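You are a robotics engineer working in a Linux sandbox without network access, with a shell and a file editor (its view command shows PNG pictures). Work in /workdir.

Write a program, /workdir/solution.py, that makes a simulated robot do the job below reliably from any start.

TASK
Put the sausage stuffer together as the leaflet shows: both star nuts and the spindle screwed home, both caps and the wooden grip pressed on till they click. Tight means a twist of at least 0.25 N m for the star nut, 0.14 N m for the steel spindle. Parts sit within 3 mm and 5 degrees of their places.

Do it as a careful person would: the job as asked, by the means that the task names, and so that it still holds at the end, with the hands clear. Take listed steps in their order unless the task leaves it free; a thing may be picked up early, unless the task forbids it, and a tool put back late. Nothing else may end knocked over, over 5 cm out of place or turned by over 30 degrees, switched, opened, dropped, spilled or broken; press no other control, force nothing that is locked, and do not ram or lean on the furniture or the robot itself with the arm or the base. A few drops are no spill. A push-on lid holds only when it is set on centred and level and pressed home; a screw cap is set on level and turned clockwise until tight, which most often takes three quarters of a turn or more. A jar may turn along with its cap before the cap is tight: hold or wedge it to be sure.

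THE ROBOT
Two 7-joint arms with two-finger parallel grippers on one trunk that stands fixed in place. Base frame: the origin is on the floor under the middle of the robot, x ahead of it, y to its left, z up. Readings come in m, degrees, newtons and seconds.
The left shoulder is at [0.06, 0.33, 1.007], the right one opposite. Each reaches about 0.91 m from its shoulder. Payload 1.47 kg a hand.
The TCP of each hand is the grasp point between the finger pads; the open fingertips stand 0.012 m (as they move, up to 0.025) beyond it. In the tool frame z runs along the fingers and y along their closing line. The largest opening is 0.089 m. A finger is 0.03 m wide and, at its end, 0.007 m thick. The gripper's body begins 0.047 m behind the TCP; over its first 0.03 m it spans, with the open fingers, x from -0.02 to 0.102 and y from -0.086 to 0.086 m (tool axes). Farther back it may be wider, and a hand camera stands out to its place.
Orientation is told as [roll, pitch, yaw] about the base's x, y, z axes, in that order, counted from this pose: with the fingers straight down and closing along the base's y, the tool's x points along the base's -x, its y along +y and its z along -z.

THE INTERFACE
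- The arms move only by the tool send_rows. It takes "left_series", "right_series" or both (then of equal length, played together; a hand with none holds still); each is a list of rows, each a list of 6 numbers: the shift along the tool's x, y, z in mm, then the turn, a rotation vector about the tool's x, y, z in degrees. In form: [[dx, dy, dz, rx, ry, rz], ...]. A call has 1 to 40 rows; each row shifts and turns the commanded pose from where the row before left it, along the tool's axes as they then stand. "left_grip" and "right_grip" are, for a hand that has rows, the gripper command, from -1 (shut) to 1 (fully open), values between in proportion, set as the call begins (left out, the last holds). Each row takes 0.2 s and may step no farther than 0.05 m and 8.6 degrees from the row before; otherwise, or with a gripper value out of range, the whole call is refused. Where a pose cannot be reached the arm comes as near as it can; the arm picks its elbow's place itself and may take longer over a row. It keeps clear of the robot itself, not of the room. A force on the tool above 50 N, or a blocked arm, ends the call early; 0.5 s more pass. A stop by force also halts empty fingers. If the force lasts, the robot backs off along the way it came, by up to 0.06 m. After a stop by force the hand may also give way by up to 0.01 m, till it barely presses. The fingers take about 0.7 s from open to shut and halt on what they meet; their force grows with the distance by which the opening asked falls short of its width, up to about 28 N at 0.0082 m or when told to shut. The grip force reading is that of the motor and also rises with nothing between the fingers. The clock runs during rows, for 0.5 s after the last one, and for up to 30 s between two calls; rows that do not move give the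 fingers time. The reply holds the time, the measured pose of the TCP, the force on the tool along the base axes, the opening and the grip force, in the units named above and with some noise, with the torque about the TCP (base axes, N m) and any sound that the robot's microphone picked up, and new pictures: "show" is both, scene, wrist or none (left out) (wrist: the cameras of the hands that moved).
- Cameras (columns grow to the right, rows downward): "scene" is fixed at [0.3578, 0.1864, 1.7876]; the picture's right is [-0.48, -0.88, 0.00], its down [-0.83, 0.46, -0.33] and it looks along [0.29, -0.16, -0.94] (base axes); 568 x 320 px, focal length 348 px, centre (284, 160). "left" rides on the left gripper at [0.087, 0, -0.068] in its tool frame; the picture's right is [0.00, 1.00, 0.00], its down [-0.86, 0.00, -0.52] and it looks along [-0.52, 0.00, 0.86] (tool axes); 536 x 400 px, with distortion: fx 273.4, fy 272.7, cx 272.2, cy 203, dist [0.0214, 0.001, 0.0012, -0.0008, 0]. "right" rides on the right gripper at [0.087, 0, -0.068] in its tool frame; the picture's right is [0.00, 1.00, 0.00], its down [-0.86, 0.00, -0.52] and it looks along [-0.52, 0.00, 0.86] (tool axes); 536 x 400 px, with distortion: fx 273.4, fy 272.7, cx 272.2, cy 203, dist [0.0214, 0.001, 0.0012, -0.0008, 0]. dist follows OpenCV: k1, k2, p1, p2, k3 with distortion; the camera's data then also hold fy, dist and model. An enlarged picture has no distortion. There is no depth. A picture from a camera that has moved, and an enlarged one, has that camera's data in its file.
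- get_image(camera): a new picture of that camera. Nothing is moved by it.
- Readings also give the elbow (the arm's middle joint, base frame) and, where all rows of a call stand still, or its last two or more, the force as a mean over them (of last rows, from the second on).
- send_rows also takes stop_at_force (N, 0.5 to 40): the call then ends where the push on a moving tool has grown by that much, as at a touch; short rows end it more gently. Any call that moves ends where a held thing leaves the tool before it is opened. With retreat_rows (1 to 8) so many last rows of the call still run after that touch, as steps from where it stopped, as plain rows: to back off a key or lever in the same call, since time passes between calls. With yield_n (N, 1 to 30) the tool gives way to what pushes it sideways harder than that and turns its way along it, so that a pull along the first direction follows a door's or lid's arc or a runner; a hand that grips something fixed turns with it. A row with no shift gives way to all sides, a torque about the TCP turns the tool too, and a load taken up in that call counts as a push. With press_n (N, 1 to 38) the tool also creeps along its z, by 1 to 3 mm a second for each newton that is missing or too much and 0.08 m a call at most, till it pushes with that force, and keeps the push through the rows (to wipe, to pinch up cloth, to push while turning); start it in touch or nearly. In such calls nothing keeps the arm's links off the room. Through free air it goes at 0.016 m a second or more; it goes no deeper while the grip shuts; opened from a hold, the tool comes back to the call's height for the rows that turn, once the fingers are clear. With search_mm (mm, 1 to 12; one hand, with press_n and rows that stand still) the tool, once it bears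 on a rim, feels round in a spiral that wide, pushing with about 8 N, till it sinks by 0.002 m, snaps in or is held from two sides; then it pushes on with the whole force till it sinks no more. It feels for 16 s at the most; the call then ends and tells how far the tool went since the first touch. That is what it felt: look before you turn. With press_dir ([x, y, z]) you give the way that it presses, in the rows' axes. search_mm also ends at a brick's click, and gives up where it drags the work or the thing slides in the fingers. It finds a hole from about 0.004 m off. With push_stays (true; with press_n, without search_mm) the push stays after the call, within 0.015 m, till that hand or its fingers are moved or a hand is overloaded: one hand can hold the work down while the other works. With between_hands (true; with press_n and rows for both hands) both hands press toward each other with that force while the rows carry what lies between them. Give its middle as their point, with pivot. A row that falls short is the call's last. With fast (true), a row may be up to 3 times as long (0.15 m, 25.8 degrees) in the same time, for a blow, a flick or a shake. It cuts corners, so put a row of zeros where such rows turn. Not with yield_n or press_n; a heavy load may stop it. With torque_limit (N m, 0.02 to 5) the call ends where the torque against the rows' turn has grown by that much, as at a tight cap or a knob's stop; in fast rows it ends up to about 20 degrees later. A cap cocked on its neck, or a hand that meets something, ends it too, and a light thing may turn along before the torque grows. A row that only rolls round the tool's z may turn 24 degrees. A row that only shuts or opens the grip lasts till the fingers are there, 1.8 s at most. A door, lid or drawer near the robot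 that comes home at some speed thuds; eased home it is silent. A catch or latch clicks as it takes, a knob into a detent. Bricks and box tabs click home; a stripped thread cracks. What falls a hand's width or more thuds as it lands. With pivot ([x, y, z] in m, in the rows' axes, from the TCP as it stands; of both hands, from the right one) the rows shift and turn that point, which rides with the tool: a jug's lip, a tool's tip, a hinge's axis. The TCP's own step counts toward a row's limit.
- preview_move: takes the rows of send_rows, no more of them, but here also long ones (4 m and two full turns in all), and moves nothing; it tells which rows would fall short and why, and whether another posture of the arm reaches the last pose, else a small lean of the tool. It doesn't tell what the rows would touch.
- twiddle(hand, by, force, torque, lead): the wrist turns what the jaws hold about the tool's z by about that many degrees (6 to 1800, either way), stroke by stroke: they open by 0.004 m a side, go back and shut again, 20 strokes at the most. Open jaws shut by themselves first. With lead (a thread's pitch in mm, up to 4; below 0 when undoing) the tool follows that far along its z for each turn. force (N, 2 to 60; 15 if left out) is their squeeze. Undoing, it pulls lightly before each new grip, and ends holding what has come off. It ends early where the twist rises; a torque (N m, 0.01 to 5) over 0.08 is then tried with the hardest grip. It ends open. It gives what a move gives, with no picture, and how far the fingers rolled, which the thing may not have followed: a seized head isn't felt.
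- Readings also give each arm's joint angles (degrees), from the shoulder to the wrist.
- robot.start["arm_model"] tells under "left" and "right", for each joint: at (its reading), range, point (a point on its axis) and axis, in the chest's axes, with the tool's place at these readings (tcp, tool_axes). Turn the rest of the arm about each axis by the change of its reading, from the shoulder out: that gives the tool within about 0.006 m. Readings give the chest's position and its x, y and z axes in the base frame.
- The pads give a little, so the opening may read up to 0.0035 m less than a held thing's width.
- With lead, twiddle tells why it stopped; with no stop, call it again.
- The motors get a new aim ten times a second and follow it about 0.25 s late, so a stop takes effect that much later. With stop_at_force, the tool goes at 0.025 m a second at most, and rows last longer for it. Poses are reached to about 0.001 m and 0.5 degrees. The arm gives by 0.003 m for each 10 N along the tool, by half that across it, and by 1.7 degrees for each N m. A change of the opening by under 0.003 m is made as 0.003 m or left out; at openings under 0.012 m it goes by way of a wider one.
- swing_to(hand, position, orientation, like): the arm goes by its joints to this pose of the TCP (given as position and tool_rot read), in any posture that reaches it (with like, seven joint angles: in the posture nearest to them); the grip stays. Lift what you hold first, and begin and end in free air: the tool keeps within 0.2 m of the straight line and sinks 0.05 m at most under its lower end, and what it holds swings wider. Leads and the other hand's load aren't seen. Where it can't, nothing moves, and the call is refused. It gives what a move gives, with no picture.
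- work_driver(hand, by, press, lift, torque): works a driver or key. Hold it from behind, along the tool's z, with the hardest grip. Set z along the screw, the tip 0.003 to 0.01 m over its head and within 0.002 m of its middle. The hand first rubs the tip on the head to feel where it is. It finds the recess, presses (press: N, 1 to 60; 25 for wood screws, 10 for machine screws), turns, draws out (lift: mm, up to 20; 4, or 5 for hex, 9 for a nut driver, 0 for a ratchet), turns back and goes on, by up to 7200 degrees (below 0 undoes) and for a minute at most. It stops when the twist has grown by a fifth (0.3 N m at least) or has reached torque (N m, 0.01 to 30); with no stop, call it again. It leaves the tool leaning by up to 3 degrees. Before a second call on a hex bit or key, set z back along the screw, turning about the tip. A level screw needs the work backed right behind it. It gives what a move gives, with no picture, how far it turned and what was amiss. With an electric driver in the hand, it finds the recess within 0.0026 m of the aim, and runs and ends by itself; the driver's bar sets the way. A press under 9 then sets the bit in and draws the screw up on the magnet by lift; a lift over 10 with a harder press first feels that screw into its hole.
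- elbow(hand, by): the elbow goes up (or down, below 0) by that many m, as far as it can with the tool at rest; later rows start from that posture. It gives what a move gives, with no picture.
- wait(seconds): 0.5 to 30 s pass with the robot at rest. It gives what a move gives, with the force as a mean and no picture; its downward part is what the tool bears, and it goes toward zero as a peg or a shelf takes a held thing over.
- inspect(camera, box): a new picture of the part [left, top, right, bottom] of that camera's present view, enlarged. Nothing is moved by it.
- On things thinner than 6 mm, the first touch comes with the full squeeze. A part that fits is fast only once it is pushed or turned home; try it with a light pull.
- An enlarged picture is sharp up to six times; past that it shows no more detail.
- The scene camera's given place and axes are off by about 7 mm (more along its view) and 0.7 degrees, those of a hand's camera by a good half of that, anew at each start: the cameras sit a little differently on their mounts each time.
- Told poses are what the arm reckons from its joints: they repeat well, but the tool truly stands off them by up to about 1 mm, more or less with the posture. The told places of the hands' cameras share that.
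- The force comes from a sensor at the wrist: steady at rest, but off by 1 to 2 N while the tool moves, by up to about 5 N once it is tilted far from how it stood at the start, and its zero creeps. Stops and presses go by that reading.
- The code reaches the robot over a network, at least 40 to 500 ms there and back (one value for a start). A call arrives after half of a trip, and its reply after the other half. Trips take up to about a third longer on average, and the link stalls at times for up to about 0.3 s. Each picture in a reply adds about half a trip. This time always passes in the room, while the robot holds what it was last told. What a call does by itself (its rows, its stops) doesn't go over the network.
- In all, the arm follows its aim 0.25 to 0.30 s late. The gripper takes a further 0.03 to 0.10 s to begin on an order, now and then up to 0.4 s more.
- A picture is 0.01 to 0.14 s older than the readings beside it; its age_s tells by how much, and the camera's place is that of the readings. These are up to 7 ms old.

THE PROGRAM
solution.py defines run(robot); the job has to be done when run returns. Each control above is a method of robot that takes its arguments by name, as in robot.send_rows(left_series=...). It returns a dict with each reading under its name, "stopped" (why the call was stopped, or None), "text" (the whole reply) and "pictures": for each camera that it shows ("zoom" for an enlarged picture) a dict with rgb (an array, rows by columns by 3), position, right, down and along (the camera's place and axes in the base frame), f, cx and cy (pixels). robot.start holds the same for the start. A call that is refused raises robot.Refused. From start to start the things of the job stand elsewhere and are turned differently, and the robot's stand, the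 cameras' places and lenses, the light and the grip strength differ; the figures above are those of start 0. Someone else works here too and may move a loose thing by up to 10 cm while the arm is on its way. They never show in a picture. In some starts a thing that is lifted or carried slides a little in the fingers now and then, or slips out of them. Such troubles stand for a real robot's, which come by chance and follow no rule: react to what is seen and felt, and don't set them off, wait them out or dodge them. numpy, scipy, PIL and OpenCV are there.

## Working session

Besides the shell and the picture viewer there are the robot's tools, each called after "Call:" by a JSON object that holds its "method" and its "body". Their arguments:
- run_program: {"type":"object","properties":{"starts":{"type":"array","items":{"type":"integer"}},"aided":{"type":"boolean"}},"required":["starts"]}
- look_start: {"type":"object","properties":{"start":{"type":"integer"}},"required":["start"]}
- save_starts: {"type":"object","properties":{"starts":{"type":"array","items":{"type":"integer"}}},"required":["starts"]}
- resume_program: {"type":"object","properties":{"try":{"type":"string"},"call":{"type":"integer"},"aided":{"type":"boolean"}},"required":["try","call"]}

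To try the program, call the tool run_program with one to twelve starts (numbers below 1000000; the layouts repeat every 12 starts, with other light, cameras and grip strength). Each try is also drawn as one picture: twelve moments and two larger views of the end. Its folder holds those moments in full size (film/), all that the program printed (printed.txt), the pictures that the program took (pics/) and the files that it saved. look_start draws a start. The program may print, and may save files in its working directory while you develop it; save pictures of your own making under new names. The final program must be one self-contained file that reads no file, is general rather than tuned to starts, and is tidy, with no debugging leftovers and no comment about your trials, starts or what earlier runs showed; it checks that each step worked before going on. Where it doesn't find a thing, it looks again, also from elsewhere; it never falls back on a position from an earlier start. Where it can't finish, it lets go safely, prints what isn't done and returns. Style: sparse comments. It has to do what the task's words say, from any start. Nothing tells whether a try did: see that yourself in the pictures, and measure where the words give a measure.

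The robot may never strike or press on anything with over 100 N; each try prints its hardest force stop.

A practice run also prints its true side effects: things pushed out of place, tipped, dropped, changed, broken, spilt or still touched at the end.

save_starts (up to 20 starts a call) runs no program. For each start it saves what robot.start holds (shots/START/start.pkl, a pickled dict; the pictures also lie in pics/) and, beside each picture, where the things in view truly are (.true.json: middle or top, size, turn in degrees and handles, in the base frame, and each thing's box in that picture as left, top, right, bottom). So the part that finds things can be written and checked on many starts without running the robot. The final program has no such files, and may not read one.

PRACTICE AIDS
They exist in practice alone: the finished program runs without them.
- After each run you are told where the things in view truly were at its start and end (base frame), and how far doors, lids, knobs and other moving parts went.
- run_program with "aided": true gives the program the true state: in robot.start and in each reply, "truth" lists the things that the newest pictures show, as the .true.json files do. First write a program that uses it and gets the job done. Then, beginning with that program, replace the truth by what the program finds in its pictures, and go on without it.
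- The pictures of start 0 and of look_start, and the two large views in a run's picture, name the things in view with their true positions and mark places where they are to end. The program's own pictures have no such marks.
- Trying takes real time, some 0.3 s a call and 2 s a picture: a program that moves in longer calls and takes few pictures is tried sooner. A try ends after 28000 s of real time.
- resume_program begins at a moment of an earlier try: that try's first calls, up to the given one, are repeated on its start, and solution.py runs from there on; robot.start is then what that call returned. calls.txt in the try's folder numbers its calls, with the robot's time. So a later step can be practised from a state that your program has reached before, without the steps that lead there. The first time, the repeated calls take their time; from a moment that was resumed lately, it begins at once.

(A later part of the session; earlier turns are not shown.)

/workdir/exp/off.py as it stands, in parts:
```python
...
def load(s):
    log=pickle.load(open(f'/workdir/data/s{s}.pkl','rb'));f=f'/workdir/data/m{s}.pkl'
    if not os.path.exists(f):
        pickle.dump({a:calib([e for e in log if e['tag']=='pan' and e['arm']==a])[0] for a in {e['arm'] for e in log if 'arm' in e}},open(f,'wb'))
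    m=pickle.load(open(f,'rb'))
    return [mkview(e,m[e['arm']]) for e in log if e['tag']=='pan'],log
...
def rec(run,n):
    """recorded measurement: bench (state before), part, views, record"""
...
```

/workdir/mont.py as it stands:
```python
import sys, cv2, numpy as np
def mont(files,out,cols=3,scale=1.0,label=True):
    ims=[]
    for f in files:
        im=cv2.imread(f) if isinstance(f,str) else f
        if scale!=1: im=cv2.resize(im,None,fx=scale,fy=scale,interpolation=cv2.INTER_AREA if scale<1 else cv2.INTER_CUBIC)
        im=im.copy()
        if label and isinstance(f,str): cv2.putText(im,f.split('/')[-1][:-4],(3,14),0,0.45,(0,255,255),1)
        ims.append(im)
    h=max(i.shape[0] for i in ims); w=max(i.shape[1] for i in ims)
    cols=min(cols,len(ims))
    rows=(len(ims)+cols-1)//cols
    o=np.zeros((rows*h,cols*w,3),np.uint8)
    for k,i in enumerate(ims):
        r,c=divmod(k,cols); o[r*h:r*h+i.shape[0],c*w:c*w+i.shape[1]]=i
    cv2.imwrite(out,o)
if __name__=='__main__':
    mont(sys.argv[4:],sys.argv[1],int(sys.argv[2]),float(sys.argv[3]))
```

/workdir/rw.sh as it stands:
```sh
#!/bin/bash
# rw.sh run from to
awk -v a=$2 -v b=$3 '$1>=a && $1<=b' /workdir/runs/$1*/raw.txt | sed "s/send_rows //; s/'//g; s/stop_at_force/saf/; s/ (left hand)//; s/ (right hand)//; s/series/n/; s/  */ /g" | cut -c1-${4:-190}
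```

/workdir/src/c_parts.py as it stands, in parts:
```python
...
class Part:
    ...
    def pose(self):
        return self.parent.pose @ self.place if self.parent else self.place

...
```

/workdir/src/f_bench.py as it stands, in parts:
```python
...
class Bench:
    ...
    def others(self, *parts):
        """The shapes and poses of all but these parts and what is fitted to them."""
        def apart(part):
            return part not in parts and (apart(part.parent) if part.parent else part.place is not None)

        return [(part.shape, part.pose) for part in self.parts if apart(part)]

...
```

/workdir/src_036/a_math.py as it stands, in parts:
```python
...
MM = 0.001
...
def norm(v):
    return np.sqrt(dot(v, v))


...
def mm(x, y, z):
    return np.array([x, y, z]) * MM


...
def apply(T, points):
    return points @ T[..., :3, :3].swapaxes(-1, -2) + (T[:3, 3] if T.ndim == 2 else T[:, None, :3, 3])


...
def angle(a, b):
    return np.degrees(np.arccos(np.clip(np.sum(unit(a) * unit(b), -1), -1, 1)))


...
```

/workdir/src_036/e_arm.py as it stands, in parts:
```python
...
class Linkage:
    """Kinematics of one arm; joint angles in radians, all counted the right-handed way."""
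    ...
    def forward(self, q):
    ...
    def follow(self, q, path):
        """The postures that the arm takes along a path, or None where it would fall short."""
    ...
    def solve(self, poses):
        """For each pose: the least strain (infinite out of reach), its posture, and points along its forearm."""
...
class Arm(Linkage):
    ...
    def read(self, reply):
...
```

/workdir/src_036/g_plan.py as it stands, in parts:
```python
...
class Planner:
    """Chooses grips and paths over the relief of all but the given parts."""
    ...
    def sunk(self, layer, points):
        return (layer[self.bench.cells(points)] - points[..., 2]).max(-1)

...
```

```bash
cd /workdir && cat exp/off.py; cat exp/dck.py; ls runs/040_start231*/*.pkl | grep -v "ck\|/r[0-9]"; cat > exp/fa.py <<'E'
import sys,glob,pickle
exec(open('/workdir/exp/off.py').read())
d=glob.glob('/workdir/runs/040_start231*')[0]
PS=pickle.load(open(d+'/paths.pkl','rb'))
b,part,views,r=rec('040_start231',99)
for side,q,T,path,q1,T1 in PS:
    if len(path)==38 and norm(T[:3,3]-mm(587.7,137.6,772))<3*MM: break
L=Linkage(np.array([.06,.33,1.007]))
pl=Planner(b,part)
print('wheel',b.parts[11].pose[:3,3]*1e3)
ps=L.follow(q,path)
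for i,(P,qq) in enumerate(zip(path,ps)):
    pts=L.forward(qq)[1]; s=L.solve(P)
    fa=pts[4]+(pts[3]-pts[4])*np.linspace(0,1,7)[:,None]
    print(i,P[:3,3]*1e3,'tilt %.0f'%angle(P[:3,2],-Z),'q',np.degrees(qq).round(),'el',pts[3]*1e3,'wr',pts[4]*1e3,'sunk %.0f best %.0f strain %.1f'%(pl.sunk(pl.arm_layer,fa)*1e3,pl.sunk(pl.arm_layer,s[2][0])*1e3,s[0][0]))
print(np.degrees(q1), L.forward(q1)[1][3:5]*1e3)
E
export OMP_NUM_THREADS=1 OPENBLAS_NUM_THREADS=1; python3 exp/fa.py
```

```text
import pickle,json,glob,sys,time,os
for f in sorted(glob.glob('/workdir/src/*.py')): exec(compile(open(f).read(),f,'exec'))
sys.path.insert(0,'/workdir')
from mont import mont
np.set_printoptions(precision=2,suppress=True,linewidth=200)
def truth(s):
    out={}
    for f in sorted(glob.glob(f'/workdir/shots/{s%12}/pics/*.true.json')):
        for t in json.load(open(f))['things']:
            l=out.setdefault(t['name'],[])
            if all(t['centre']!=u['centre'] for u in l): l.append(t)
    return out
def mkview(e,mount): return View(e['pic'],e['T']@mount,[(finger_shape(round(e['w']/MM/.4)*.4),e['T'])])
def calib(es):
    vs=[View(e['pic'],MOUNT) for e in es]
    g=lattice(np.arange(-15,15.1,1.5),np.arange(-15,15.1,1.5),np.arange(-28,28.1,2))@MOUNT[:3,:3].T*MM
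    sc,T1=scan([(FINGER_EDGES,np.eye(4))],g,vs)
    sup,m=refine([(FINGER_EDGES,T1)],vs,leeway([10]*3,[1]*3),reaches=(1.5,1.5,1,1,.6,.6,.4,.4),sway=1e-5)
    return inv(m)@MOUNT,sc,sup
NAMES=dict(base='stuffer base',canister='filled canister',piston='white piston',crossbar='green crossbar',handwheel='black handwheel',nozzle='white nozzle',nut='star nut',tube='spacer tube',spindle='steel spindle',red='red wheel cap',vent='yellow vent cap',grip='wooden grip')
def tname(p): return next(v for k,v in NAMES.items() if k in p.name)
def origin(s): return turn(Z,{3:45,11:45,5:-45}.get(s%12,0))+np.pad(np.array({3:[.4595,.4735],11:[.4595,.4735],5:[.5795,-.3535],0:[.66,.06]}.get(s%12,[.66,.11]))[:,None],((0,2),(3,0)))
def load(s):
    log=pickle.load(open(f'/workdir/data/s{s}.pkl','rb'));f=f'/workdir/data/m{s}.pkl'
    if not os.path.exists(f):
        pickle.dump({a:calib([e for e in log if e['tag']=='pan' and e['arm']==a])[0] for a in {e['arm'] for e in log if 'arm' in e}},open(f,'wb'))
    m=pickle.load(open(f,'rb'))
    return [mkview(e,m[e['arm']]) for e in log if e['tag']=='pan'],log
def draw(v,group,im=None,col=(0,255,0),screens=()):
    if im is None: im=v.rgb[:,:,::-1].copy()
    for x,y in v.pixels(v.edges(group,screens)[0]): cv2.circle(im,(int(x*8),int(y*8)),5,col,-1,cv2.LINE_AA,3)
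    return im
def bench(s,parts=None):
    d=pickle.load(open(f'/workdir/data/b{s}.pkl','rb'));b=Bench(d['bench']['origin'],parts or make_parts());vars(b).update(d['bench'])
    for p,p.place in zip(b.parts,d['places']): pass
    return b
def crop(v,group,r=70,k=3,screens=()):
    c=v.pixels(apply(group[0][1],group[0][0].middle));M=np.c_[k*np.eye(2),k*(r-c)];im=cv2.warpAffine(v.rgb[:,:,::-1],M,(2*r*k,2*r*k),flags=cv2.INTER_CUBIC)
    for x,y in (v.pixels(v.edges(group,screens,200)[0])-c+r)*k: cv2.circle(im,(int(x*8),int(y*8)),5,(0,255,0),-1,cv2.LINE_AA,3)
    return im

def fake_arms(s):
    class R: start=pickle.load(open(f'/workdir/shots/{s}/start.pkl','rb'))
    return [Arm(R,'left'),Arm(R,'right')]
def rec(run,n):
    """recorded measurement: bench (state before), part, views, record"""
    f=glob.glob(f'/workdir/runs/{run}*/r{n:03d}_*.pkl')[0] if isinstance(n,int) else n
    d=pickle.load(open(f,'rb'));cks=glob.glob(os.path.dirname(f)+'/ck*.pkl');s=int(os.path.dirname(f).split('start')[1])
    parts=PARTS;ck=pickle.load(open(cks[0],'rb'))['bench'] if cks else dict(origin=origin(s))
    b=Bench(ck['origin'],parts);vars(b).update(ck)
    for p,(fitted,T) in zip(parts,d['before']['places']): p.parent,p.place=p.host if fitted else None,T
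    for p,p.seat in zip(parts,d['before'].get('seat',[None]*20)): pass
    a=[x for x in d['before']['arms'] if x[0]==d['before']['active']][0];d['held']=a[5] and parts[a[5]];d['hold']=a[6]
    vs=[View(pic,cam,[(finger_shape(round(w/MM/.4)*.4),T)]+(b.group(d['held'],T@a[6]) if a[5] and 'hold' not in f else [])) for pic,cam,T,w in d['views']]
    if 'survey' not in f:
        key=os.path.dirname(f)
        if 'gains' in d['before']: GAINS[key]=d['before']['gains']
        if key not in GAINS:
            sv=sorted(glob.glob(key+'/r*_survey.pkl')) or sorted(glob.glob(f'/workdir/runs/*_start{s}/r*_survey.pkl'))
            GAINS[key]=[np.median(g,0) for g in np.array_split([balance(v[0]['rgb']) for v in pickle.load(open(sv[0],'rb'))['views']],len(d['before']['arms']))]
        for v in vs: v.gains=GAINS[key][[x[0] for x in d['before']['arms']].index(a[0])]
    return b,parts[d['part']],vs,d
GAINS={}
PARTS=make_parts()
def sheet(ims,cols=3,f='/workdir/v/a.png',size=(536,400)):
    ims=[cv2.resize(i,size,interpolation=cv2.INTER_AREA) for i in ims];ims+=[ims[0]*0]*(-len(ims)%cols)
    cv2.imwrite(f,np.vstack([np.hstack(ims[i:i+cols]) for i in range(0,len(ims),cols)]))
"""dck.py run ck partindex : kinematic dry run of one part from a checkpoint"""
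ARGS=__import__('sys').argv[1:];__name__='x';exec(open('/workdir/exp/dry.py').read())
f=glob.glob(f'runs/{ARGS[0]}*/ck{ARGS[1]}.pkl')[0];d=pickle.load(open(f,'rb'));job(int(f.split('start')[1].split('/')[0])%12)
J.bench=Bench(d['bench']['origin'],J.parts);vars(J.bench).update(d['bench'])
for p,(fitted,T),p.seat,p.upset,p.fast in zip(J.parts,d['places'],d['seat'],d['upset'],d['fast']): p.parent,p.place=p.host if fitted else None,T
wrap(Job,'insert',lambda old,j,a,*x:(note(f'q{np.degrees(a.q).round()} best {np.degrees(a.solve(a.aim)[1][0]).round()}'),old(j,a,*x)))
for i in ARGS[2:]: J.fit(J.parts[int(i)])
print(*LOG)
runs/040_start231/paths.pkl
wheel [503.3  510.95 910.5 ]
0 [587.79 137.43 789.84] tilt 6 q [ 28.  50. -61. 104.  59.  60.  74.] el [ 294.54  403.84 1174.76] wr [ 529.24  181.64 1037.43] sunk -249 best -254 strain 0.0
1 [590.09 149.07 790.75] tilt 4 q [ 32.  51. -62. 105.  57.  59.  76.] el [ 290.79  418.36 1172.93] wr [ 532.83  203.55 1036.59] sunk -249 best -255 strain 0.1
2 [592.4  160.72 791.58] tilt 2 q [ 35.  52. -63. 106.  55.  57.  78.] el [ 286.89  432.56 1170.12] wr [ 536.1   225.19 1035.22] sunk -247 best -247 strain 0.1
3 [594.7  172.36 792.32] tilt 4 q [ 38.  53. -64. 106.  54.  56.  80.] el [ 282.84  446.42 1166.35] wr [ 539.09  246.53 1033.35] sunk -245 best -247 strain 0.1
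4 [597.01 184.01 792.97] tilt 7 q [ 42.  54. -65. 106.  52.  55.  82.] el [ 278.67  459.89 1161.65] wr [ 541.85  267.57 1031.01] sunk -243 best -247 strain 0.1
5 [599.31 195.66 793.54] tilt 10 q [ 44.  55. -66. 106.  50.  55.  84.] el [ 274.4   472.88 1156.08] wr [ 544.41  288.32 1028.24] sunk -240 best -246 strain 0.2
6 [601.62 207.3  794.01] tilt 13 q [ 47.  57. -67. 106.  48.  55.  86.] el [ 270.03  485.34 1149.7 ] wr [ 546.81  308.79 1025.06] sunk -107 best -247 strain 0.2
7 [603.92 218.95 794.42] tilt 16 q [ 50.  59. -68. 105.  46.  55.  88.] el [ 265.59  497.17 1142.61] wr [ 549.08  328.99 1021.51] sunk -102 best -245 strain 0.2
8 [606.22 230.6  794.73] tilt 19 q [ 52.  60. -69. 105.  44.  55.  90.] el [ 261.14  508.3  1134.89] wr [ 551.24  348.96 1017.57] sunk -97 best -242 strain 0.3
9 [608.53 242.24 794.94] tilt 22 q [ 54.  62. -69. 104.  42.  56.  92.] el [ 256.73  518.67 1126.62] wr [ 553.31  368.7  1013.22] sunk -38 best -150 strain 0.3
10 [610.83 253.89 795.05] tilt 26 q [ 56.  64. -70. 103.  40.  56.  94.] el [ 252.4   528.21 1117.92] wr [ 555.29  388.25 1008.47] sunk -30 best -144 strain 0.4
11 [613.14 265.53 795.05] tilt 29 q [ 58.  66. -70. 102.  39.  57.  96.] el [ 248.22  536.89 1108.86] wr [ 557.18  407.61 1003.31] sunk -24 best -149 strain 0.4
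12 [615.44 277.18 795.05] tilt 32 q [ 59.  68. -71. 100.  37.  58.  97.] el [ 244.24  544.68 1099.58] wr [558.97 426.79 997.82] sunk -18 best -79 strain 0.5
13 [617.75 288.83 795.05] tilt 35 q [ 61.  70. -71.  98.  35.  60.  99.] el [ 240.52  551.59 1090.16] wr [560.66 445.8  992.  ] sunk -9 best -59 strain 0.5
14 [620.05 300.47 795.05] tilt 38 q [ 62.  72. -71.  97.  33.  61. 101.] el [ 237.14  557.6  1080.66] wr [562.22 464.63 985.82] sunk 11 best -52 strain 0.5
15 [622.36 312.12 795.53] tilt 41 q [ 63.  74. -72.  95.  31.  63. 102.] el [ 234.07  562.73 1071.35] wr [563.63 483.3  979.74] sunk 17 best -8 strain 0.6
16 [624.66 323.77 795.53] tilt 44 q [ 64.  76. -72.  92.  29.  64. 103.] el [ 231.52  567.02 1061.85] wr [564.88 501.76 972.82] sunk 20 best 0 strain 0.6
17 [626.97 335.41 795.76] tilt 47 q [ 65.  78. -72.  90.  27.  66. 104.] el [ 229.43  570.48 1052.5 ] wr [565.93 520.   965.73] sunk 27 best -7 strain 0.7
18 [629.27 347.06 797.64] tilt 50 q [ 65.  80. -72.  87.  25.  68. 105.] el [ 227.66  573.16 1043.96] wr [566.77 538.07 959.8 ] sunk 23 best -2 strain 0.7
19 [631.57 358.7  810.76] tilt 53 q [ 66.  80. -73.  85.  23.  71. 105.] el [ 225.12  575.39 1040.54] wr [567.32 556.35 964.03] sunk 18 best -15 strain 0.7
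20 [633.88 370.35 813.13] tilt 56 q [ 66.  82. -74.  82.  21.  73. 106.] el [ 224.5   576.78 1032.39] wr [567.6  573.83 957.66] sunk 25 best -9 strain 0.7
21 [636.18 382.   820.82] tilt 59 q [ 66.  83. -74.  79.  19.  75. 106.] el [ 223.88  577.71 1026.68] wr [567.55 591.16 955.82] sunk 15 best -31 strain 0.7
22 [638.49 393.64 838.45] tilt 62 q [ 67.  84. -75.  76.  16.  78. 105.] el [ 222.82  578.51 1025.37] wr [567.05 608.43 962.74] sunk 9 best -30 strain 0.6
23 [640.79 405.29 856.03] tilt 65 q [ 67.  84. -76.  73.  14.  81. 104.] el [ 222.43  578.86 1024.01] wr [566.17 625.15 969.08] sunk 4 best -38 strain 0.6
24 [643.1  416.94 873.51] tilt 68 q [ 67.  85. -77.  71.  12.  83. 103.] el [ 222.67  578.8  1022.58] wr [564.92 641.23 974.84] sunk -2 best -46 strain 0.5
25 [645.4  428.58 890.82] tilt 71 q [ 67.  85. -78.  68.   9.  86. 102.] el [ 223.48  578.36 1021.1 ] wr [563.33 656.62 979.99] sunk -21 best -53 strain 0.5
26 [647.71 440.23 907.79] tilt 74 q [ 66.  86. -79.  64.   7.  88. 100.] el [ 224.79  577.57 1019.51] wr [561.41 671.24 984.43] sunk -157 best -89 strain 0.5
27 [650.01 451.87 923.9 ] tilt 77 q [ 66.  86. -80.  61.   5.  90.  98.] el [ 226.58  576.46 1017.65] wr [559.19 685.03 987.75] sunk -144 best -170 strain 0.5
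28 [652.32 463.52 936.05] tilt 80 q [ 65.  87. -81.  58.   3.  92.  97.] el [ 228.91  574.99 1014.29] wr [556.74 697.9  987.21] sunk -130 best -156 strain 0.4
29 [642.21 473.62 950.8 ] tilt 80 q [ 68.  86. -81.  60.   2.  93.  96.] el [ 219.94  580.65 1021.11] wr [ 546.5   708.19 1000.84] sunk -140 best -166 strain 0.4
30 [632.11 483.72 952.47] tilt 80 q [ 69.  85. -81.  61.   2.  94.  96.] el [ 211.74  585.62 1022.51] wr [ 536.33  718.13 1002.64] sunk -137 best -164 strain 0.4
31 [622.01 493.83 952.47] tilt 80 q [ 71.  85. -81.  61.   2.  95.  96.] el [ 204.07  589.98 1023.12] wr [ 526.26  728.19 1002.96] sunk -134 best -160 strain 0.4
32 [611.91 503.93 952.47] tilt 80 q [ 73.  85. -81.  62.   2.  96.  96.] el [ 196.73  593.88 1023.65] wr [ 516.19  738.24 1003.29] sunk -129 best -155 strain 0.5
33 [601.81 514.03 952.47] tilt 80 q [ 74.  85. -81.  62.   2.  97.  97.] el [ 189.72  597.37 1024.11] wr [ 506.13  748.29 1003.62] sunk -126 best -151 strain 0.5
34 [591.71 524.13 953.85] tilt 80 q [ 76.  85. -81.  62.   2.  98.  97.] el [ 183.02  600.45 1025.04] wr [ 496.05  758.36 1005.22] sunk -123 best -148 strain 0.5
35 [588.34 527.5  972.65] tilt 80 q [ 76.  84. -82.  62.   1.  99.  95.] el [ 180.81  600.85 1032.47] wr [ 492.58  762.13 1022.29] sunk -138 best -166 strain 0.5
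36 [584.97 530.86 991.45] tilt 80 q [ 76.  82. -83.  62.   1. 100.  94.] el [ 179.01  600.87 1039.75] wr [ 489.03  765.79 1039.33] sunk -154 best -183 strain 0.5
37 [ 581.61  534.23 1010.24] tilt 80 q [ 77.  81. -84.  61.  -0. 101.  93.] el [ 177.88  600.41 1046.83] wr [ 485.53  769.45 1056.35] sunk -169 best -200 strain 0.5
[ 64.7  77.8 -73.   89.4  27.4  66.3 104.4] [[ 229.16  570.39 1053.92]
 [ 567.46  521.49  973.41]]
```

```bash
cd /workdir && cat >> exp/fa.py <<'E'
_,pts,ax=L.forward(q1)
cloud=np.concatenate([apply(T,s.dense) for s,T in b.others(part)])
cloud=cloud[cloud[:,2]>.85]
print('axes',ax[3:])
for t in np.arange(-0.05,0.3,0.025):
    p=pts[4]-ax[4]*t; k=norm(cloud-p).argmin(); print('%.3f'%t,p*1e3,'%.1f'%(norm(cloud-p).min()*1e3),cloud[k]*1e3)
p=pts[6]; print('j7',p*1e3,norm(cloud-p).min())
fa=pts[4]-ax[4]*np.linspace(0,.3,6)[:,None]; print(pl.sunk(pl.arm_layer,fa))
E
export OMP_NUM_THREADS=1 OPENBLAS_NUM_THREADS=1; python3 exp/fa.py | tail -22; grep -l "leant\|blocked" runs/*/raw.txt; grep -h "leant\|blocked" runs/*/raw.txt | cut -c1-260 | head -20
```

```text
[ 64.7  77.8 -73.   89.4  27.4  66.3 104.4] [[ 229.16  570.39 1053.92]
 [ 567.46  521.49  973.41]]
axes [[-0.18  0.31 -0.93]
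 [ 0.9  -0.34 -0.28]
 [ 0.03  0.68 -0.73]
 [-0.05 -0.73 -0.68]]
-0.050 [612.22 504.31 959.23] 74.9 [548.18 507.7  920.5 ]
-0.025 [589.84 512.9  966.32] 61.8 [546.3  511.57 922.49]
0.000 [567.46 521.49 973.41] 55.5 [545.8  517.53 922.48]
0.025 [545.07 530.08 980.5 ] 58.1 [542.37 528.95 922.45]
0.050 [522.69 538.67 987.59] 63.4 [504.33 512.73 932.7 ]
0.075 [500.31 547.26 994.68] 70.9 [502.81 512.95 932.7 ]
0.100 [ 477.92  555.85 1001.77] 79.8 [482.45 548.59 922.41]
0.125 [ 455.54  564.43 1008.85] 91.1 [474.36 542.79 922.42]
0.150 [ 433.16  573.02 1015.94] 106.3 [470.88 539.23 922.43]
0.175 [ 410.78  581.61 1023.03] 124.5 [468.99 536.91 922.44]
0.200 [ 388.39  590.2  1030.12] 144.6 [467.83 535.29 922.44]
0.225 [ 366.01  598.79 1037.21] 166.0 [465.48 535.36 920.44]
0.250 [ 343.63  607.38 1044.3 ] 188.1 [464.94 534.51 920.45]
0.275 [ 321.25  615.97 1051.39] 210.8 [464.43 533.66 920.45]
j7 [631.71 337.21 804.3 ] 0.19423577413130313
0.01929318656909862
runs/040_start231/raw.txt
872 send_rows {'series': 38} t1686 [631.6 336.6 804. ] F [-0.2 -0.4 -0.2] Mz 0.11 w 21.6 g 27.8 row 20 (left hand): the arm was blocked (forearm on something outside) {'the left forearm leant on something, up to 40 N': '', 'stops so far': 1}
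873 send_rows {'series': 1} t1687 [631.4 336.5 803.9] F [-0.4 -0.4 -0.2] Mz 0.13 w 21.6 g 27.7  {'the left forearm leant on something, up to 10 N': '', 'stops so far': 1}
874 send_rows {'series': 13} t1691 [618.9 278.1 789.2] F [ 0.2 -0.1 -0.5] Mz 0.04 w 21.6 g 28.5  {'the left forearm leant on something, up to 22 N': '', 'stops so far': 1}
1380 send_rows {'series': 9} t2590 [618.  295.5 795.5] F [-0.3 -0.6 -0.9] Mz 0.1 w 21.6 g 27.8  {'the left forearm leant on something, up to 8 N': '', 'stops so far': 1}
1381 wait {'seconds': 0.5} t2591 [618.  295.6 795.4] F [-0.3 -0.6 -0.7] Mz 0.11 w 21.6 g 27.3  {'the left forearm leant on something, up to 10 N': '', 'stops so far': 1}
1383 send_rows {'series': 38, 'stop_at_force': 3} t2593 [619.3 296.8 795.6] F [-0.6 -0.6 -0.7] Mz 0.12 w 21.6 g 27.7 row 6 (left hand): the arm was blocked (forearm on something outside) {'the left forearm leant on something, up to 58 N': '', 'hardest press of
1384 send_rows {'series': 1, 'grip': -0.28} t2594 [619.3 296.8 795.6] F [-0.6 -0.3 -0.8] Mz 0.1 w 31.6 g 0.1  {'the left forearm leant on something, up to 21 N': '', 'hardest press of base, trunk or arm so far': '57 N', 'stops so far': 2}
1385 send_rows {'series': 1} t2595 [619.3 296.7 795.6] F [-0.6 -0.6 -0.8] Mz 0.13 w 31.6 g 0.1  {'the left forearm leant on something, up to 18 N': '', 'hardest press of base, trunk or arm so far': '57 N', 'stops so far': 2}
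1386 send_rows {'series': 24} t2601 [ 714.9  219.1 1051.8] F [-0.6 -0.1 -0.6] Mz -0.01 w 31.6 g 0.0  {'the left forearm leant on something, up to 18 N': '', 'hardest press of base, trunk or arm so far': '57 N', 'stops so far': 2}
```

```bash
cd /workdir && ls runs/040_start231/film runs/040_start231/*.png; cat exp/dry.py; cat exp/mc.py
```

```text
runs/040_start231/film.png

runs/040_start231/film:
00_0s.png
01_52s.png
02_140s.png
03_230s.png
04_380s.png
05_590s.png
06_961s.png
07_1191s.png
08_1470s.png
09_1811s.png
10_2237s.png
11_2732s.png
"""kinematic dry run: dry.py layout[:seed] ...   (seed: one loose thing is moved by up to 10 cm)"""
exec(open('/workdir/exp/off.py').read())
import traceback
cv2.setNumThreads(1)
LOG=[];S=dict(rows=0)
def note(t):
    if t not in LOG[-2:]: LOG.append(t)
def run_(a,path,opening=None,**o):
    if opening is not None: a.width=opening if opening else (S['w']*MM if a.room else 0)
    if not len(path): return None
    ps=np.array([a.aim,*path]);k=3 if o.get('fast') else 1
    assert all(gap(A,B)[0]<=.05*k and gap(A,B)[1]<=8.6*k for A,B in zip(ps,ps[1:])),'row too long'
    S['rows']+=len(path)+3.5
    if opening is None and S.get('strokes',0)<6:
        q=a.follow(a.q,path);fn=[f.name for f in traceback.extract_stack() if f.filename.endswith('h_job.py')][-1]
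        if q is None:
            c,q,_=a.solve(np.array(path));note(f'!SHORT({fn}{"" if np.isfinite(c).all() else " far"})');q=q[np.isfinite(c)]
        if len(q): a.q=q[-1]
        if J.bench.boards:
            pl=Planner(J.bench,a.held,S.get('part') if a.room or fn in('straddle','rise','push_home') else None);d=pl.sunk(pl.heights,apply(np.array(path),hand_points(*[round(a.width/MM)]*2))).max()
            if d>0: note(f'!HIT({fn} {d*1e3:.0f})')
    a.aim=a.tool=path[-1]
    if o.get('torque_limit') and not a.held:
        S['strokes']=S.get('strokes',0)+1
        if S['part'].place[2,3]-S['part'].seats[0][2,3]<1e-5: note(f"x{S.pop('strokes')}");return 'torque'
def call_(a,c,position,orientation,like):
    a.aim=a.tool=pose(Rotation.from_euler('xyz',orientation,degrees=True).as_matrix()@DOWN,position);a.q=np.radians(like)*a.signs;note('swing');return dict(stopped=None)
Arm.run,Arm.call,Arm.settle=run_,call_,lambda a:None
Arm.look=lambda *a:0;Job.measure=Job.measure_hold=Job.check=lambda *a:None
Job.holds_fast=Job.tighten=lambda *a:True
Job.press=lambda j,a,t:(setattr(a,"clicked",True),30)[1]
Job.lower=lambda j,a,T,short:a.move(lifted(T,short-2.5*MM)@inv(a.hold))
Job.survey=lambda j:setattr(j,'surveys',1)
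def wrap(cls,name,f):
    old=getattr(cls,name);setattr(cls,name,lambda *a,**k:f(old,*a,**k))
def tilt(T): return f'{angle(T[:3,2],-Z):.0f}'
def _h(old,j,p,m):
    if m.arm: S['w']=m.grasps.width;S['part']=p;note(f'{m.arm.side[0]}{m.cost:.1f} t{tilt(p.pose@m.grasp)}'+(f' w{m.grasps.width:.0f}s{gap(m.grasp,m.hold)[1]:.0f}' if m.grasps.costs.min()>5 else ''))
    return old(j,p,m)
def _f(old,j,p):
    t=time.time();LOG.append('|'+p.name[:4])
    try: old(j,p)
    except Trouble as e:
        note(f'!!{e}');a=j.active
        if not p.parent: p.parent,p.place=p.host,[s for s in p.seats if not any(o.parent and o.name==p.name and gap(o.place,s)[0]<.02 for o in j.parts)][0]
        if a: a.take(None);a.room=None
    if time.time()-t>25: note(f'({time.time()-t:.0f}s)')
def _s(old,j,a,T):
    note('set'+tilt(T@inv(a.hold)));j.travel(a,lifted(T,.015)@inv(a.hold));a.move(T@inv(a.hold));a.held.place=T;j.release(a)
wrap(Job,'hover',_h);wrap(Job,'fit',_f);wrap(Job,'insert',lambda old,j,a,*x:(note('in'+tilt(a.aim)),old(j,a,*x)));wrap(Job,'set_down',_s)
def job(s):
    global J
    class R: start=pickle.load(open(f'/workdir/shots/{s}/start.pkl','rb'));Refused=KeyError
    J=Job(R);J.bench=bench(s,J.parts);J.bench.misses=[];J.bench.snags=[];J.arms=[a for a in J.arms if norm((a.shoulder-J.bench.origin[:3,3])[:2])<.8]
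    for a in J.arms: a.aim=a.tool=a.rest;a.q=a.solve(a.rest)[1][0]
    return J
if __name__=='__main__':
  for arg in sys.argv[1:]:
    s=int(arg.split(':')[0]);job(s);LOG.clear();S['rows']=0;t=time.time()
    J.assemble();print(arg,*LOG,f"|| sim {S['rows']*.2:.0f}s cpu {time.time()-t:.0f}s",flush=True)
"""mc.py from to : one part is moved or dropped somewhere; does the plan get it home?"""
ARGS=__import__('sys').argv[1:];__name__='x';exec(open('/workdir/exp/dry.py').read())
Job.screw=lambda j,p:None
def setup(seed):
    import os;rng=np.random.default_rng(seed);s=int(rng.integers(12));s=int(rng.choice(eval(os.environ["LAY"]))) if "LAY" in os.environ else s;job(s);i=int(rng.integers(1,14));i=int(os.environ.get("PART",i));p=J.parts[i];b=J.bench
    for q in J.parts[1:i]: q.parent,q.place=q.host,[s for s in q.seats if not any(o.parent and o.name==q.name and gap(o.place,s)[0]<.02 for o in J.parts)][0]
    drop=rng.random()<.6 and i!=1;pl=Planner(b,p);start=apply(p.pose,p.shape.middle)
    for k in range(200):
        if drop:
            p.upset=True;rests=p.tilts+p.tumbled*(rng.random()<.3);tilt=max(rests) if rng.random()<.6 else rng.choice(rests)
            spot=start+(p.host.pose[:3,3]-start)*rng.random()+level(rng.random()*360)*rng.random()*(.15 if 60<tilt<120 else .06)
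            T=turn(Z,rng.random()*360)@turn(Y,tilt)@turn(Z,rng.random()*360*all(g.round for g in p.grasps)*(tilt!=171)*(p.name!='star nut'))
            T=shift((spot-apply(T,p.shape.middle))*[1,1,0])@T
        else: T=shift(level(rng.random()*360)*rng.uniform(.06,.1))@p.pose
        if p.name=='spindle' and T[2,2]>.9: return None
        T=lifted(T,b.floor[b.cells(apply(T,p.shape.middle))]-apply(T,p.shape.cloud)[:,2].min());T=b.settled(p.shape,T,b.bed)
        pts=apply(T,p.shape.cloud);c=b.cells(pts)
        if not b.barred[c].any() and (pl.heights[c]<b.bed[c]+2*MM).all() and not (T[2,2]>.9 and T[2,2]<.999 and p.name in('tube','vent cap','wooden grip')): break
    else: return None
    p.place=T;LOG.clear();return s,p,drop
if ARGS and ARGS[0]!='lib':
  for seed in (range(int(ARGS[0]),int(ARGS[1])) if len(ARGS)==2 else map(int,ARGS[0].split(','))):
    r=setup(seed)
    if not r: continue
    s,p,drop=r;T=p.pose;t=time.time()
    try: J.fit(p)
    except Exception as e: note('!!!'+repr(e))
    print(seed,f'L{s}','drop' if drop else 'move',(apply(J.bench.back@T,p.shape.middle)*1e3).round(0),f'tilt {angle(T[:3,2],Z):.0f} to {heading((J.bench.back@T)[:3,2]):.0f}',*LOG,f'{time.time()-t:.0f}s',flush=True)
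```

```bash
cd /workdir && tail -52 runs/040_start231*/out.txt | grep -v "hold r" | cut -c1-200; cat > exp/fa.py <<'E'
import sys,glob,pickle
exec(open('/workdir/exp/off.py').read())
d=glob.glob('/workdir/runs/040_start231*')[0]
PS=pickle.load(open(d+'/paths.pkl','rb'))
b,part,views,r=rec('040_start231',99)
L=Linkage(np.array([.06,.33,1.007]))
pl=Planner(b,part)
for side,q,T,path,q1,T1 in PS:
    if norm(T1[:3,3]-mm(618,295.5,795.5))<3*MM: 
        print('--',len(path))
        ps=L.follow(q,path)
        for i,(P,qq) in list(enumerate(zip(path,ps)))[::2]:
            _,pts,ax=L.forward(qq); s=L.solve(P)
            fa=pts[4]-ax[4]*np.linspace(0,.3,6)[:,None]
            print(i,P[:3,3]*1e3,'tilt %.0f'%angle(P[:3,2],-Z),'q',np.degrees(qq).round(),np.degrees(s[1][0]).round(),'el',pts[3]*1e3,'wr',pts[4]*1e3,'sunk %.0f best %.0f strain %.1f'%(pl.sunk(pl.arm_layer,fa)*1e3,pl.sunk(pl.arm_layer,s[2][0])*1e3,s[0][0]))
        print(np.degrees(q1))
        _,pts,ax=L.forward(q1)
        cloud=np.concatenate([apply(T,s.dense) for s,T in b.others(part)])
        cloud=cloud[cloud[:,2]>.85]
        print([round(norm(cloud-(pts[4]-ax[4]*t)).min()*1e3) for t in np.arange(-0.05,0.3,0.025)])
E
export OMP_NUM_THREADS=1 OPENBLAS_NUM_THREADS=1; python3 exp/fa.py
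```

```text
 pick red cap left cost 105.2 tilt 0 call 1264
  see red cap r145 0.67 0.64 [-0.2  0.2  0. ] err [-1.1  0.9 -5.4] tilt 179.8/0 yaw 56.1/-21
 set_down 1278 6 
  see red cap r148 0.66 0.53 [ 0.9 -0.2 -4.7] err [-0.8  0.8 -4.7] tilt 179.9/0 yaw 58.2/-17
 pick red cap left cost 103.7 tilt 0 call 1290
  see red cap r149 0.68 0.67 [ 0.   0.1 -0. ] err [-1.   0.7 -4.7] tilt 179.9/0 yaw 56.6/-17
 set_down 1304 6 
  see red cap r152 0.65 0.54 [ 0.5  0.3 -5.2] err [-1.1  0.2 -5.2] tilt 179.8/0 yaw -67.3/-13
TROUBLE no hand reaches the red cap hover:1665 < straddle:1673 < pick:1687 < fit:1914
== ck 1316 trouble [3639s]
 let_go 1316 1 
 swing left 1348 1 True
mount left [ 1.6  0.3 -8. ] [-11.6   6.5   2.1] 0.90
survey r153 missing [] off [('red cap', 'err [-1.1  0.2 -5.2] tilt 179.8/0 yaw -67.3/-13')]
== ck 1355 fit red cap [3713s]
 swing left 1360 1 True
  see red cap r154 0.31 0.28 [-0.   0.5  5. ] err [-1.1  0.7 -0.2] tilt 180.0/0 yaw -82.8/-13
 pick red cap left cost 102.4 tilt 0 call 1364
  see red cap r155 0.38 0.31 [ 0.5 -0.1 -0. ] err [ 0.3 -2.4 -0.2] tilt 180.0/0 yaw -92.0/-13
TROUBLE the red cap slid in the fingers pick:1694 < carry:1723 < plan:1756 < fit:1913
== ck 1378 trouble [3788s]
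 set_down 1379 6 
 let_go 1378 7 
 swing left 1410 1 True
mount left [ 1.6  0.3 -8. ] [-11.6   6.5   2.1] 0.91
survey r158 missing [] off []
== ck 1423 fit red cap [3874s]
 swing left 1428 1 True
  see red cap r159 0.41 0.41 [-0.2  1.1  0. ] err [-0.4  0.5 -0. ] tilt 0.0/0 yaw 55.5/-32
 pick red cap left cost 0.7 tilt 0 call 1432
  see red cap r160 0.55 0.51 [ 0.   0.3 -0. ] err [-0.4  0.9 -0. ] tilt 0.0/0 yaw 54.4/-32
  see spindle r164 0.37 0.35 [-0.1  0.1 -0. ] err [-0.5 -0.8 -0.3] tilt 0.1/0 yaw -77.1/118
== ck 1457 insert red cap [3962s]
 lower calls 1457 1 off [-0.1  0.1  1.2]
 press 1458 5 11.2
 over red cap r165 views 2 sup 0.55 dz 0.1 err [-0.5 -0.7 -1. ] tilt 0.1/0 yaw 88.5/2
== ck 1471 fit wooden grip [3991s]
  see wooden grip r166 0.64 0.64 [-0.3  0.7  0. ] err [-0.5 -0.9 -1. ] tilt 86.5/87 yaw 0.1/-159
TROUBLE no hand reaches the wooden grip hover:1665 < straddle:1673 < pick:1687 < fit:1914
== ck 1477 trouble [4007s]
SystemError('troubles') assemble:1944 < run:2100
== ck 1477 crash [4007s]
end call 1477 [4007s, cpu 430s, 469 MB]
-- 9
0 [626.7  283.52 790.55] tilt 0 q [ 15.  34. -22. 104.  17.  46.  31.] [ -1.  32.  -4. 104.   3.  44.  40.] el [ 262.01  363.45 1223.05] wr [ 554.16  303.88 1037.55] sunk -250 best -250 strain 0.0
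2 [624.04 286.52 792.1 ] tilt 10 q [ 23.  31. -27. 113.  11.  33.  38.] [  4.  28.  -7. 113.  -6.  33.  50.] el [ 244.44  382.05 1234.77] wr [ 521.08  328.79 1025.13] sunk -230 best -239 strain 0.0
4 [621.38 289.51 792.1 ] tilt 20 q [ 33.  31. -35. 120.   4.  21.  48.] [-14.  26.  12. 117. -43.  29.  80.] el [ 232.22  406.59 1237.39] wr [ 490.71  347.69 1007.13] sunk -95 best -232 strain 0.1
6 [618.72 292.51 792.1 ] tilt 30 q [ 46.  35. -46. 126.  -3.  11.  59.] [ -3.  25.   2. 121. -61.  25. 100.] el [ 222.72  446.06 1227.58] wr [464.68 362.94 987.04] sunk -27 best -218 strain 0.2
8 [616.06 295.51 792.1 ] tilt 40 q [ 60.  44. -57. 130.  -4.   3.  68.] [ 16.  25. -15. 122. -76.  24. 120.] el [ 211.07  500.39 1198.7 ] wr [442.51 378.92 964.2 ] sunk -4 best -211 strain 0.5
[ 60.4  44.3 -57.2 129.9   0.1   3.   65.6]
[69, 70, 79, 92, 109, 128, 149, 167, 186, 205, 226, 247, 268, 290]
-- 38
0 [616.51 295.51 791.49] tilt 40 q [ 60.  44. -57. 130.   0.   3.  66.] [ 18.  26. -17. 122. -76.  23. 120.] el [ 210.92  503.75 1195.78] wr [441.92 381.92 961.04] sunk -1 best -210 strain 0.5
2 [616.45 295.53 788.59] tilt 40 q [ 60.  45. -56. 130.   0.   3.  66.] [ 21.  27. -21. 122. -75.  22. 120.] el [ 212.41  504.23 1194.14] wr [441.92 381.76 958.26] sunk 2 best -207 strain 0.5
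4 [616.39 295.54 785.68] tilt 40 q [ 59.  45. -56. 130.   0.   2.  66.] [ 24.  28. -24. 122. -74.  20. 120.] el [ 213.89  504.71 1192.47] wr [441.91 381.6  955.49] sunk 4 best -90 strain 0.5
6 [616.33 295.56 782.77] tilt 40 q [ 59.  46. -56. 130.   0.   2.  66.] [ 26.  29. -27. 122. -73.  19. 120.] el [ 215.36  505.18 1190.79] wr [441.9  381.43 952.72] sunk 7 best -87 strain 0.6
8 [616.27 295.57 779.86] tilt 40 q [ 59.  46. -55. 130.   0.   2.  66.] [ 28.  30. -29. 122. -72.  18. 120.] el [ 216.83  505.65 1189.1 ] wr [441.89 381.27 949.95] sunk 10 best -84 strain 0.6
10 [616.21 295.58 776.95] tilt 40 q [ 58.  46. -55. 130.   1.   1.  66.] [ 30.  31. -31. 122. -71.  17. 120.] el [ 218.29  506.11 1187.38] wr [441.88 381.1  947.18] sunk 13 best -81 strain 0.7
12 [616.15 295.6  774.04] tilt 40 q [ 58.  47. -54. 129.   1.   1.  66.] [ 32.  32. -33. 122. -71.  16. 120.] el [ 219.74  506.56 1185.64] wr [441.87 380.93 944.42] sunk 15 best -78 strain 0.7
14 [616.1  295.61 771.13] tilt 40 q [ 58.  47. -54. 129.   1.   1.  67.] [ 33.  32. -35. 122. -70.  14. 120.] el [ 221.19  507.01 1183.89] wr [441.86 380.77 941.65] sunk 18 best -75 strain 0.8
16 [616.1  295.61 768.26] tilt 40 q [ 58.  47. -54. 129.   1.   1.  67.] [ 35.  33. -36. 122. -69.  13. 120.] el [ 222.64  507.48 1182.09] wr [441.9  380.61 938.9 ] sunk 21 best -72 strain 0.8
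18 [616.1  295.61 765.39] tilt 40 q [ 57.  48. -53. 129.   1.   0.  67.] [ 36.  34. -37. 122. -68.  12. 120.] el [ 224.08  507.93 1180.28] wr [441.94 380.45 936.15] sunk 24 best -69 strain 0.9
20 [616.1  295.61 762.52] tilt 40 q [ 57.  48. -53. 129.   1.  -0.  67.] [ 37.  35. -39. 122. -68.  12. 120.] el [ 225.51  508.38 1178.44] wr [441.98 380.29 933.4 ] sunk 26 best -66 strain 1.0
22 [616.1  295.61 759.65] tilt 40 q [ 57.  49. -53. 129.   1.  -0.  67.] [ 38.  36. -40. 122. -67.  11. 120.] el [ 226.93  508.83 1176.59] wr [442.02 380.13 930.65] sunk 29 best -63 strain 1.0
24 [616.1  295.61 756.78] tilt 40 q [ 57.  49. -52. 129.   1.  -1.  67.] [ 39.  37. -41. 122. -66.  10. 120.] el [ 228.34  509.26 1174.72] wr [442.06 379.97 927.9 ] sunk 32 best -60 strain 1.1
26 [616.1  295.61 753.91] tilt 40 q [ 56.  49. -52. 129.   1.  -1.  67.] [ 39.  38. -42. 122. -66.   9. 120.] el [ 229.74  509.7  1172.84] wr [442.11 379.81 925.16] sunk 35 best -57 strain 1.2
28 [616.1  295.61 751.04] tilt 40 q [ 56.  50. -52. 129.   1.  -1.  68.] [ 40.  39. -42. 122. -65.   8. 120.] el [ 231.14  510.12 1170.93] wr [442.15 379.65 922.41] sunk 37 best -54 strain 1.2
30 [616.1  295.61 748.17] tilt 40 q [ 56.  50. -51. 128.   2.  -1.  68.] [ 41.  40. -43. 122. -64.   8. 120.] el [ 232.52  510.54 1169.01] wr [442.19 379.49 919.66] sunk 40 best -51 strain 1.3
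32 [616.1  295.61 745.3 ] tilt 40 q [ 55.  51. -51. 128.   2.  -2.  68.] [ 12.  32. -11. 119. -86.  24. 130.] el [ 233.89  510.95 1167.07] wr [442.24 379.33 916.92] sunk 43 best -79 strain 0.7
34 [616.1  295.61 742.43] tilt 40 q [ 55.  51. -51. 128.   2.  -2.  68.] [ 19.  34. -19. 119. -83.  20. 130.] el [ 235.25  511.36 1165.12] wr [442.28 379.16 914.17] sunk 46 best -56 strain 0.8
36 [616.1  295.61 739.56] tilt 40 q [ 55.  52. -50. 128.   2.  -2.  68.] [ 23.  35. -24. 119. -81.  18. 130.] el [ 236.6   511.76 1163.15] wr [442.33 379.   911.43] sunk 48 best -52 strain 0.9
[ 60.   44.2 -56.8 129.9   0.4   2.3  65.7]
[69, 70, 78, 91, 108, 127, 148, 167, 185, 205, 225, 246, 268, 290]
```

```bash
cd /workdir && cat > exp/fb.py <<'E'
exec(open('/workdir/exp/off.py').read())
for run,n in (('228',103),('230',106),('230',109),('234',109),('235',102),('236',120)):
    b,part,views,r=rec('040_start'+run,n)
    a=[x for x in r['before']['arms'] if x[0]==r['before']['active']][0]
    print(run,part.name,'lean %.1f'%angle(a[3][:3,2],-Z),a[3][:3,3]*1e3, part.pose[:3,3]*1e3)
E
export OMP_NUM_THREADS=1 OPENBLAS_NUM_THREADS=1; python3 exp/fb.py; ./rw.sh 040_start230 1101 1114;./rw.sh 040_start230 1123 1136; ./rw.sh 040_start230 1156 1165;  ./rw.sh 040_start234 965 980
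```

```text
228 red cap lean 30.0 [751.9  42.3 986.1] [758.4   52.02 925.98]
230 wooden grip lean 14.8 [ 749.1  154.1 1004.7] [754.44 153.22 925.8 ]
230 red cap lean 24.9 [773.5 119.8 984.5] [781.71 124.95 924.87]
234 red cap lean 0.2 [658.2  96.4 979.2] [658.06  96.46 924.76]
235 red cap lean 19.7 [731.7 105.  983.9] [737.36 110.03 925.03]
236 red cap lean 0.2 [688.  110.9 980. ] [688.7  111.99 925.74]
1101 {n: 6, saf: 8} t2377 [752. 154.1 978.6] F [ 1.7 -0.6 -0.2] Mz -0.04 w 20.1 g 22.2 
1102 {n: 10, saf: 4, yield_n: 2} t2380 [752.3 154.7 960.9] F [0.4 0.3 2.2] Mz -0.05 w 20.1 g 22.1 
1103 {n: 1} t2381 [752. 155.8 960.1] F [-0.7 0.7 4. ] Mz -0.04 w 20.1 g 21.9 
1104 {n: 1} t2382 [751.1 156.2 959.1] F [-0.1 0.9 4.7] Mz -0.04 w 20.1 g 22.0 
1105 {n: 1} t2384 [750.7 156.5 958.7] F [0.1 0.2 5.9] Mz -0.04 w 20.1 g 21.8 
1106 {n: 1} t2385 [750.2 156.9 958.1] F [-0.3 0.3 7.9] Mz -0.04 w 20.1 g 22.2 
1107 {n: 1} t2386 [749.5 157.4 956.7] F [1.3 0.2 7.5] Mz -0.03 w 20.1 g 22.1 
1108 {n: 1} t2387 [749.1 157.5 956.4] F [-1.2 0.5 9.6] Mz -0.04 w 20.1 g 21.5 
1109 {n: 1} t2388 [748.7 157.9 955.8] F [-1.9 1.6 10.8] Mz -0.03 w 20.1 g 21.8 
1110 {n: 1} t2389 [747.8 158.8 954.3] F [ 0.1 1.2 11.7] Mz -0.04 w 20.1 g 22.6 
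1111 {n: 1} t2390 [747. 159.2 953. ] F [ 0.7 0. 11.4] Mz -0.03 w 20.1 g 22.4 
1112 {n: 1} t2391 [746.6 159.7 952.2] F [ 0.4 0.8 13.1] Mz -0.03 w 20.1 g 21.8 
1113 {n: 3} t2392 [751. 158.8 955.5] F [-7.1 5. 7.5] Mz -0.07 w 20.1 g 21.9 
1114 {n: 1, grip: -0.3} t2395 [750.4 158.1 956.7] F [ 1.8 -0.5 -0.6] Mz -0.04 w 30.4 g 0.0 
1123 {n: 1} t2408 [749.1 154.3 994.7] F [ 1.8 -0.8 -0.3] Mz -0.02 w 0.0 g 17.6 
1124 {n: 5, saf: 4} t2410 [749. 154.7 989.1] F [ 1.5 -0.8 0.4] Mz -0.01 w 0.0 g 16.6 row 5: TOUCH 
1125 {n: 1} t2412 [748.7 154.7 988.7] F [0.6 0.2 2.6] Mz -0.02 w 0.0 g 17.1 
1126 {n: 1} t2413 [748.2 155.6 988.2] F [-0.4 0.5 4.4] Mz -0.02 w 0.0 g 15.6 
1127 {n: 1} t2414 [748. 155.8 987.7] F [-0.4 0.9 6.1] Mz -0.02 w 0.0 g 15.8 
1128 {n: 1} t2415 [746.9 156.7 986.5] F [-0.2 0.9 6.8] Mz -0.02 w 0.0 g 16.0 
1129 {n: 1} t2416 [746.3 157.1 986. ] F [-1.1 1. 8.3] Mz -0.02 w 0.0 g 16.3 
1130 {n: 1} t2417 [745.3 157.9 984.4] F [-0.9 0.5 8.7] Mz 0.0 w 0.0 g 16.3 
1131 {n: 1} t2418 [744.3 158.2 983.6] F [-1. 1.1 9.5] Mz -0.01 w 0.0 g 15.3 
1132 {n: 1} t2419 [743.3 159.3 982.3] F [-0.9 0.4 10.4] Mz -0.02 w 0.0 g 15.9 
1133 {n: 1} t2420 [742.1 159.6 981.5] F [-1.6 1.2 11.8] Mz -0.01 w 0.0 g 15.5 
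1134 {n: 1} t2421 [740.9 161.5 980.5] F [-0.9 1.4 11.5] Mz 0.01 w 0.0 g 18.0 {heard: snap}
1135 {n: 4} t2423 [748.1 155.6 984.3] F [-2.2 2.4 5.8] Mz -0.04 w 0.0 g 15.6 
1136 {n: 3} t2424 [ 749.1 154.2 1005. ] F [ 2. -0.7 -0.6] Mz -0.02 w 0.0 g 17.4 
1156 {n: 1} t2455 [773.5 119.8 974.9] F [ 2.4 -1.4 -0.2] Mz 0.12 w 0.0 g 18.2 
1157 {n: 7, saf: 4} t2457 [773.7 119.3 969. ] F [ 2.2 -1.4 0.6] Mz 0.12 w 0.0 g 18.3 row 7: TOUCH 
1158 {n: 1} t2458 [773.6 119.2 968.8] F [ 1.8 -1.3 2.5] Mz 0.13 w 0.0 g 17.7 
1159 {n: 1} t2459 [772.8 119. 968.6] F [ 2.2 -1.8 3.9] Mz 0.12 w 0.0 g 16.2 
1160 {n: 1} t2460 [773.1 118.8 968.3] F [ 1.2 -1.3 5.9] Mz 0.13 w 0.0 g 16.0 
1161 {n: 1} t2461 [772.3 118.9 967.5] F [ 0.7 -2. 7.2] Mz 0.12 w 0.0 g 15.5 
1162 {n: 1} t2462 [772.2 118.7 967.4] F [ 1.8 -1. 8.8] Mz 0.13 w 0.0 g 16.1 
1163 {n: 1} t2463 [772.5 119.1 967.2] F [ 1.8 -1.4 10.6] Mz 0.14 w 0.0 g 16.0 {heard: snap}
1164 {n: 3} t2465 [772.9 119.1 967.7] F [ 2.1 -1.5 1.7] Mz 0.14 w 0.0 g 18.0 
1165 {n: 2} t2466 [772.7 120.4 983.4] F [ 2.2 -1.1 -0.2] Mz 0.1 w 0.0 g 17.7 
965 {n: 1} t1911 [658. 95.8 969.4] F [-0.2 0.2 0.6] Mz 0.02 w 0.0 g 22.8 
966 {n: 3, saf: 4} t1913 [658. 95.5 967.3] F [-0.2 0.5 1.5] Mz 0.0 w 0.0 g 22.1 row 3: TOUCH 
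967 {n: 1} t1914 [658. 95.6 967.3] F [-0.4 -0.7 3.6] Mz 0.01 w 0.0 g 22.4 
968 {n: 1} t1915 [658. 95.6 967.3] F [-1. 0.7 6.3] Mz 0.0 w 0.0 g 22.3 
969 {n: 1} t1916 [658. 95.6 967.2] F [-1.6 0.4 8.6] Mz 0.01 w 0.0 g 21.9 
970 {n: 1} t1916 [657.8 95.6 967.2] F [-0.6 0.9 10.7] Mz -0.01 w 0.0 g 21.8 
971 {n: 1} t1917 [657.8 95.7 967.2] F [-1. 0.2 13.4] Mz 0.0 w 0.0 g 21.4 
972 {n: 1} t1918 [657.8 95.7 967.2] F [-1.7 0.9 16.3] Mz -0.01 w 0.0 g 22.4 
973 {n: 1} t1919 [657.6 95.7 967.1] F [-0.2 0.5 18.2] Mz -0.01 w 0.0 g 21.6 
974 {n: 1} t1920 [657.8 95.7 967.1] F [-3.2 2.1 21.6] Mz -0.01 w 0.0 g 22.0 
975 {n: 1} t1921 [657.5 95.8 967.1] F [ 1.1 -0.4 22.4] Mz -0.01 w 0.0 g 22.1 
976 {n: 1} t1922 [657.6 95.8 967.1] F [-2. 0.9 25.6] Mz 0.0 w 0.0 g 22.6 
977 {n: 1} t1922 [657.5 96. 967.3] F [-0.4 1.1 27.9] Mz -0.01 w 0.0 g 21.8 
978 {n: 1} t1923 [657.5 95.9 967.2] F [-1. 1.2 30.5] Mz 0.04 w 0.0 g 21.9 
979 {n: 5} t1925 [657.9 96.9 967.3] F [-0.4 0. 1.4] Mz 0.02 w 0.0 g 22.0 
980 {n: 2} t1926 [658. 96.5 979.7] F [-0.3 0.5 0.6] Mz 0.01 w 0.0 g 23.1 
```

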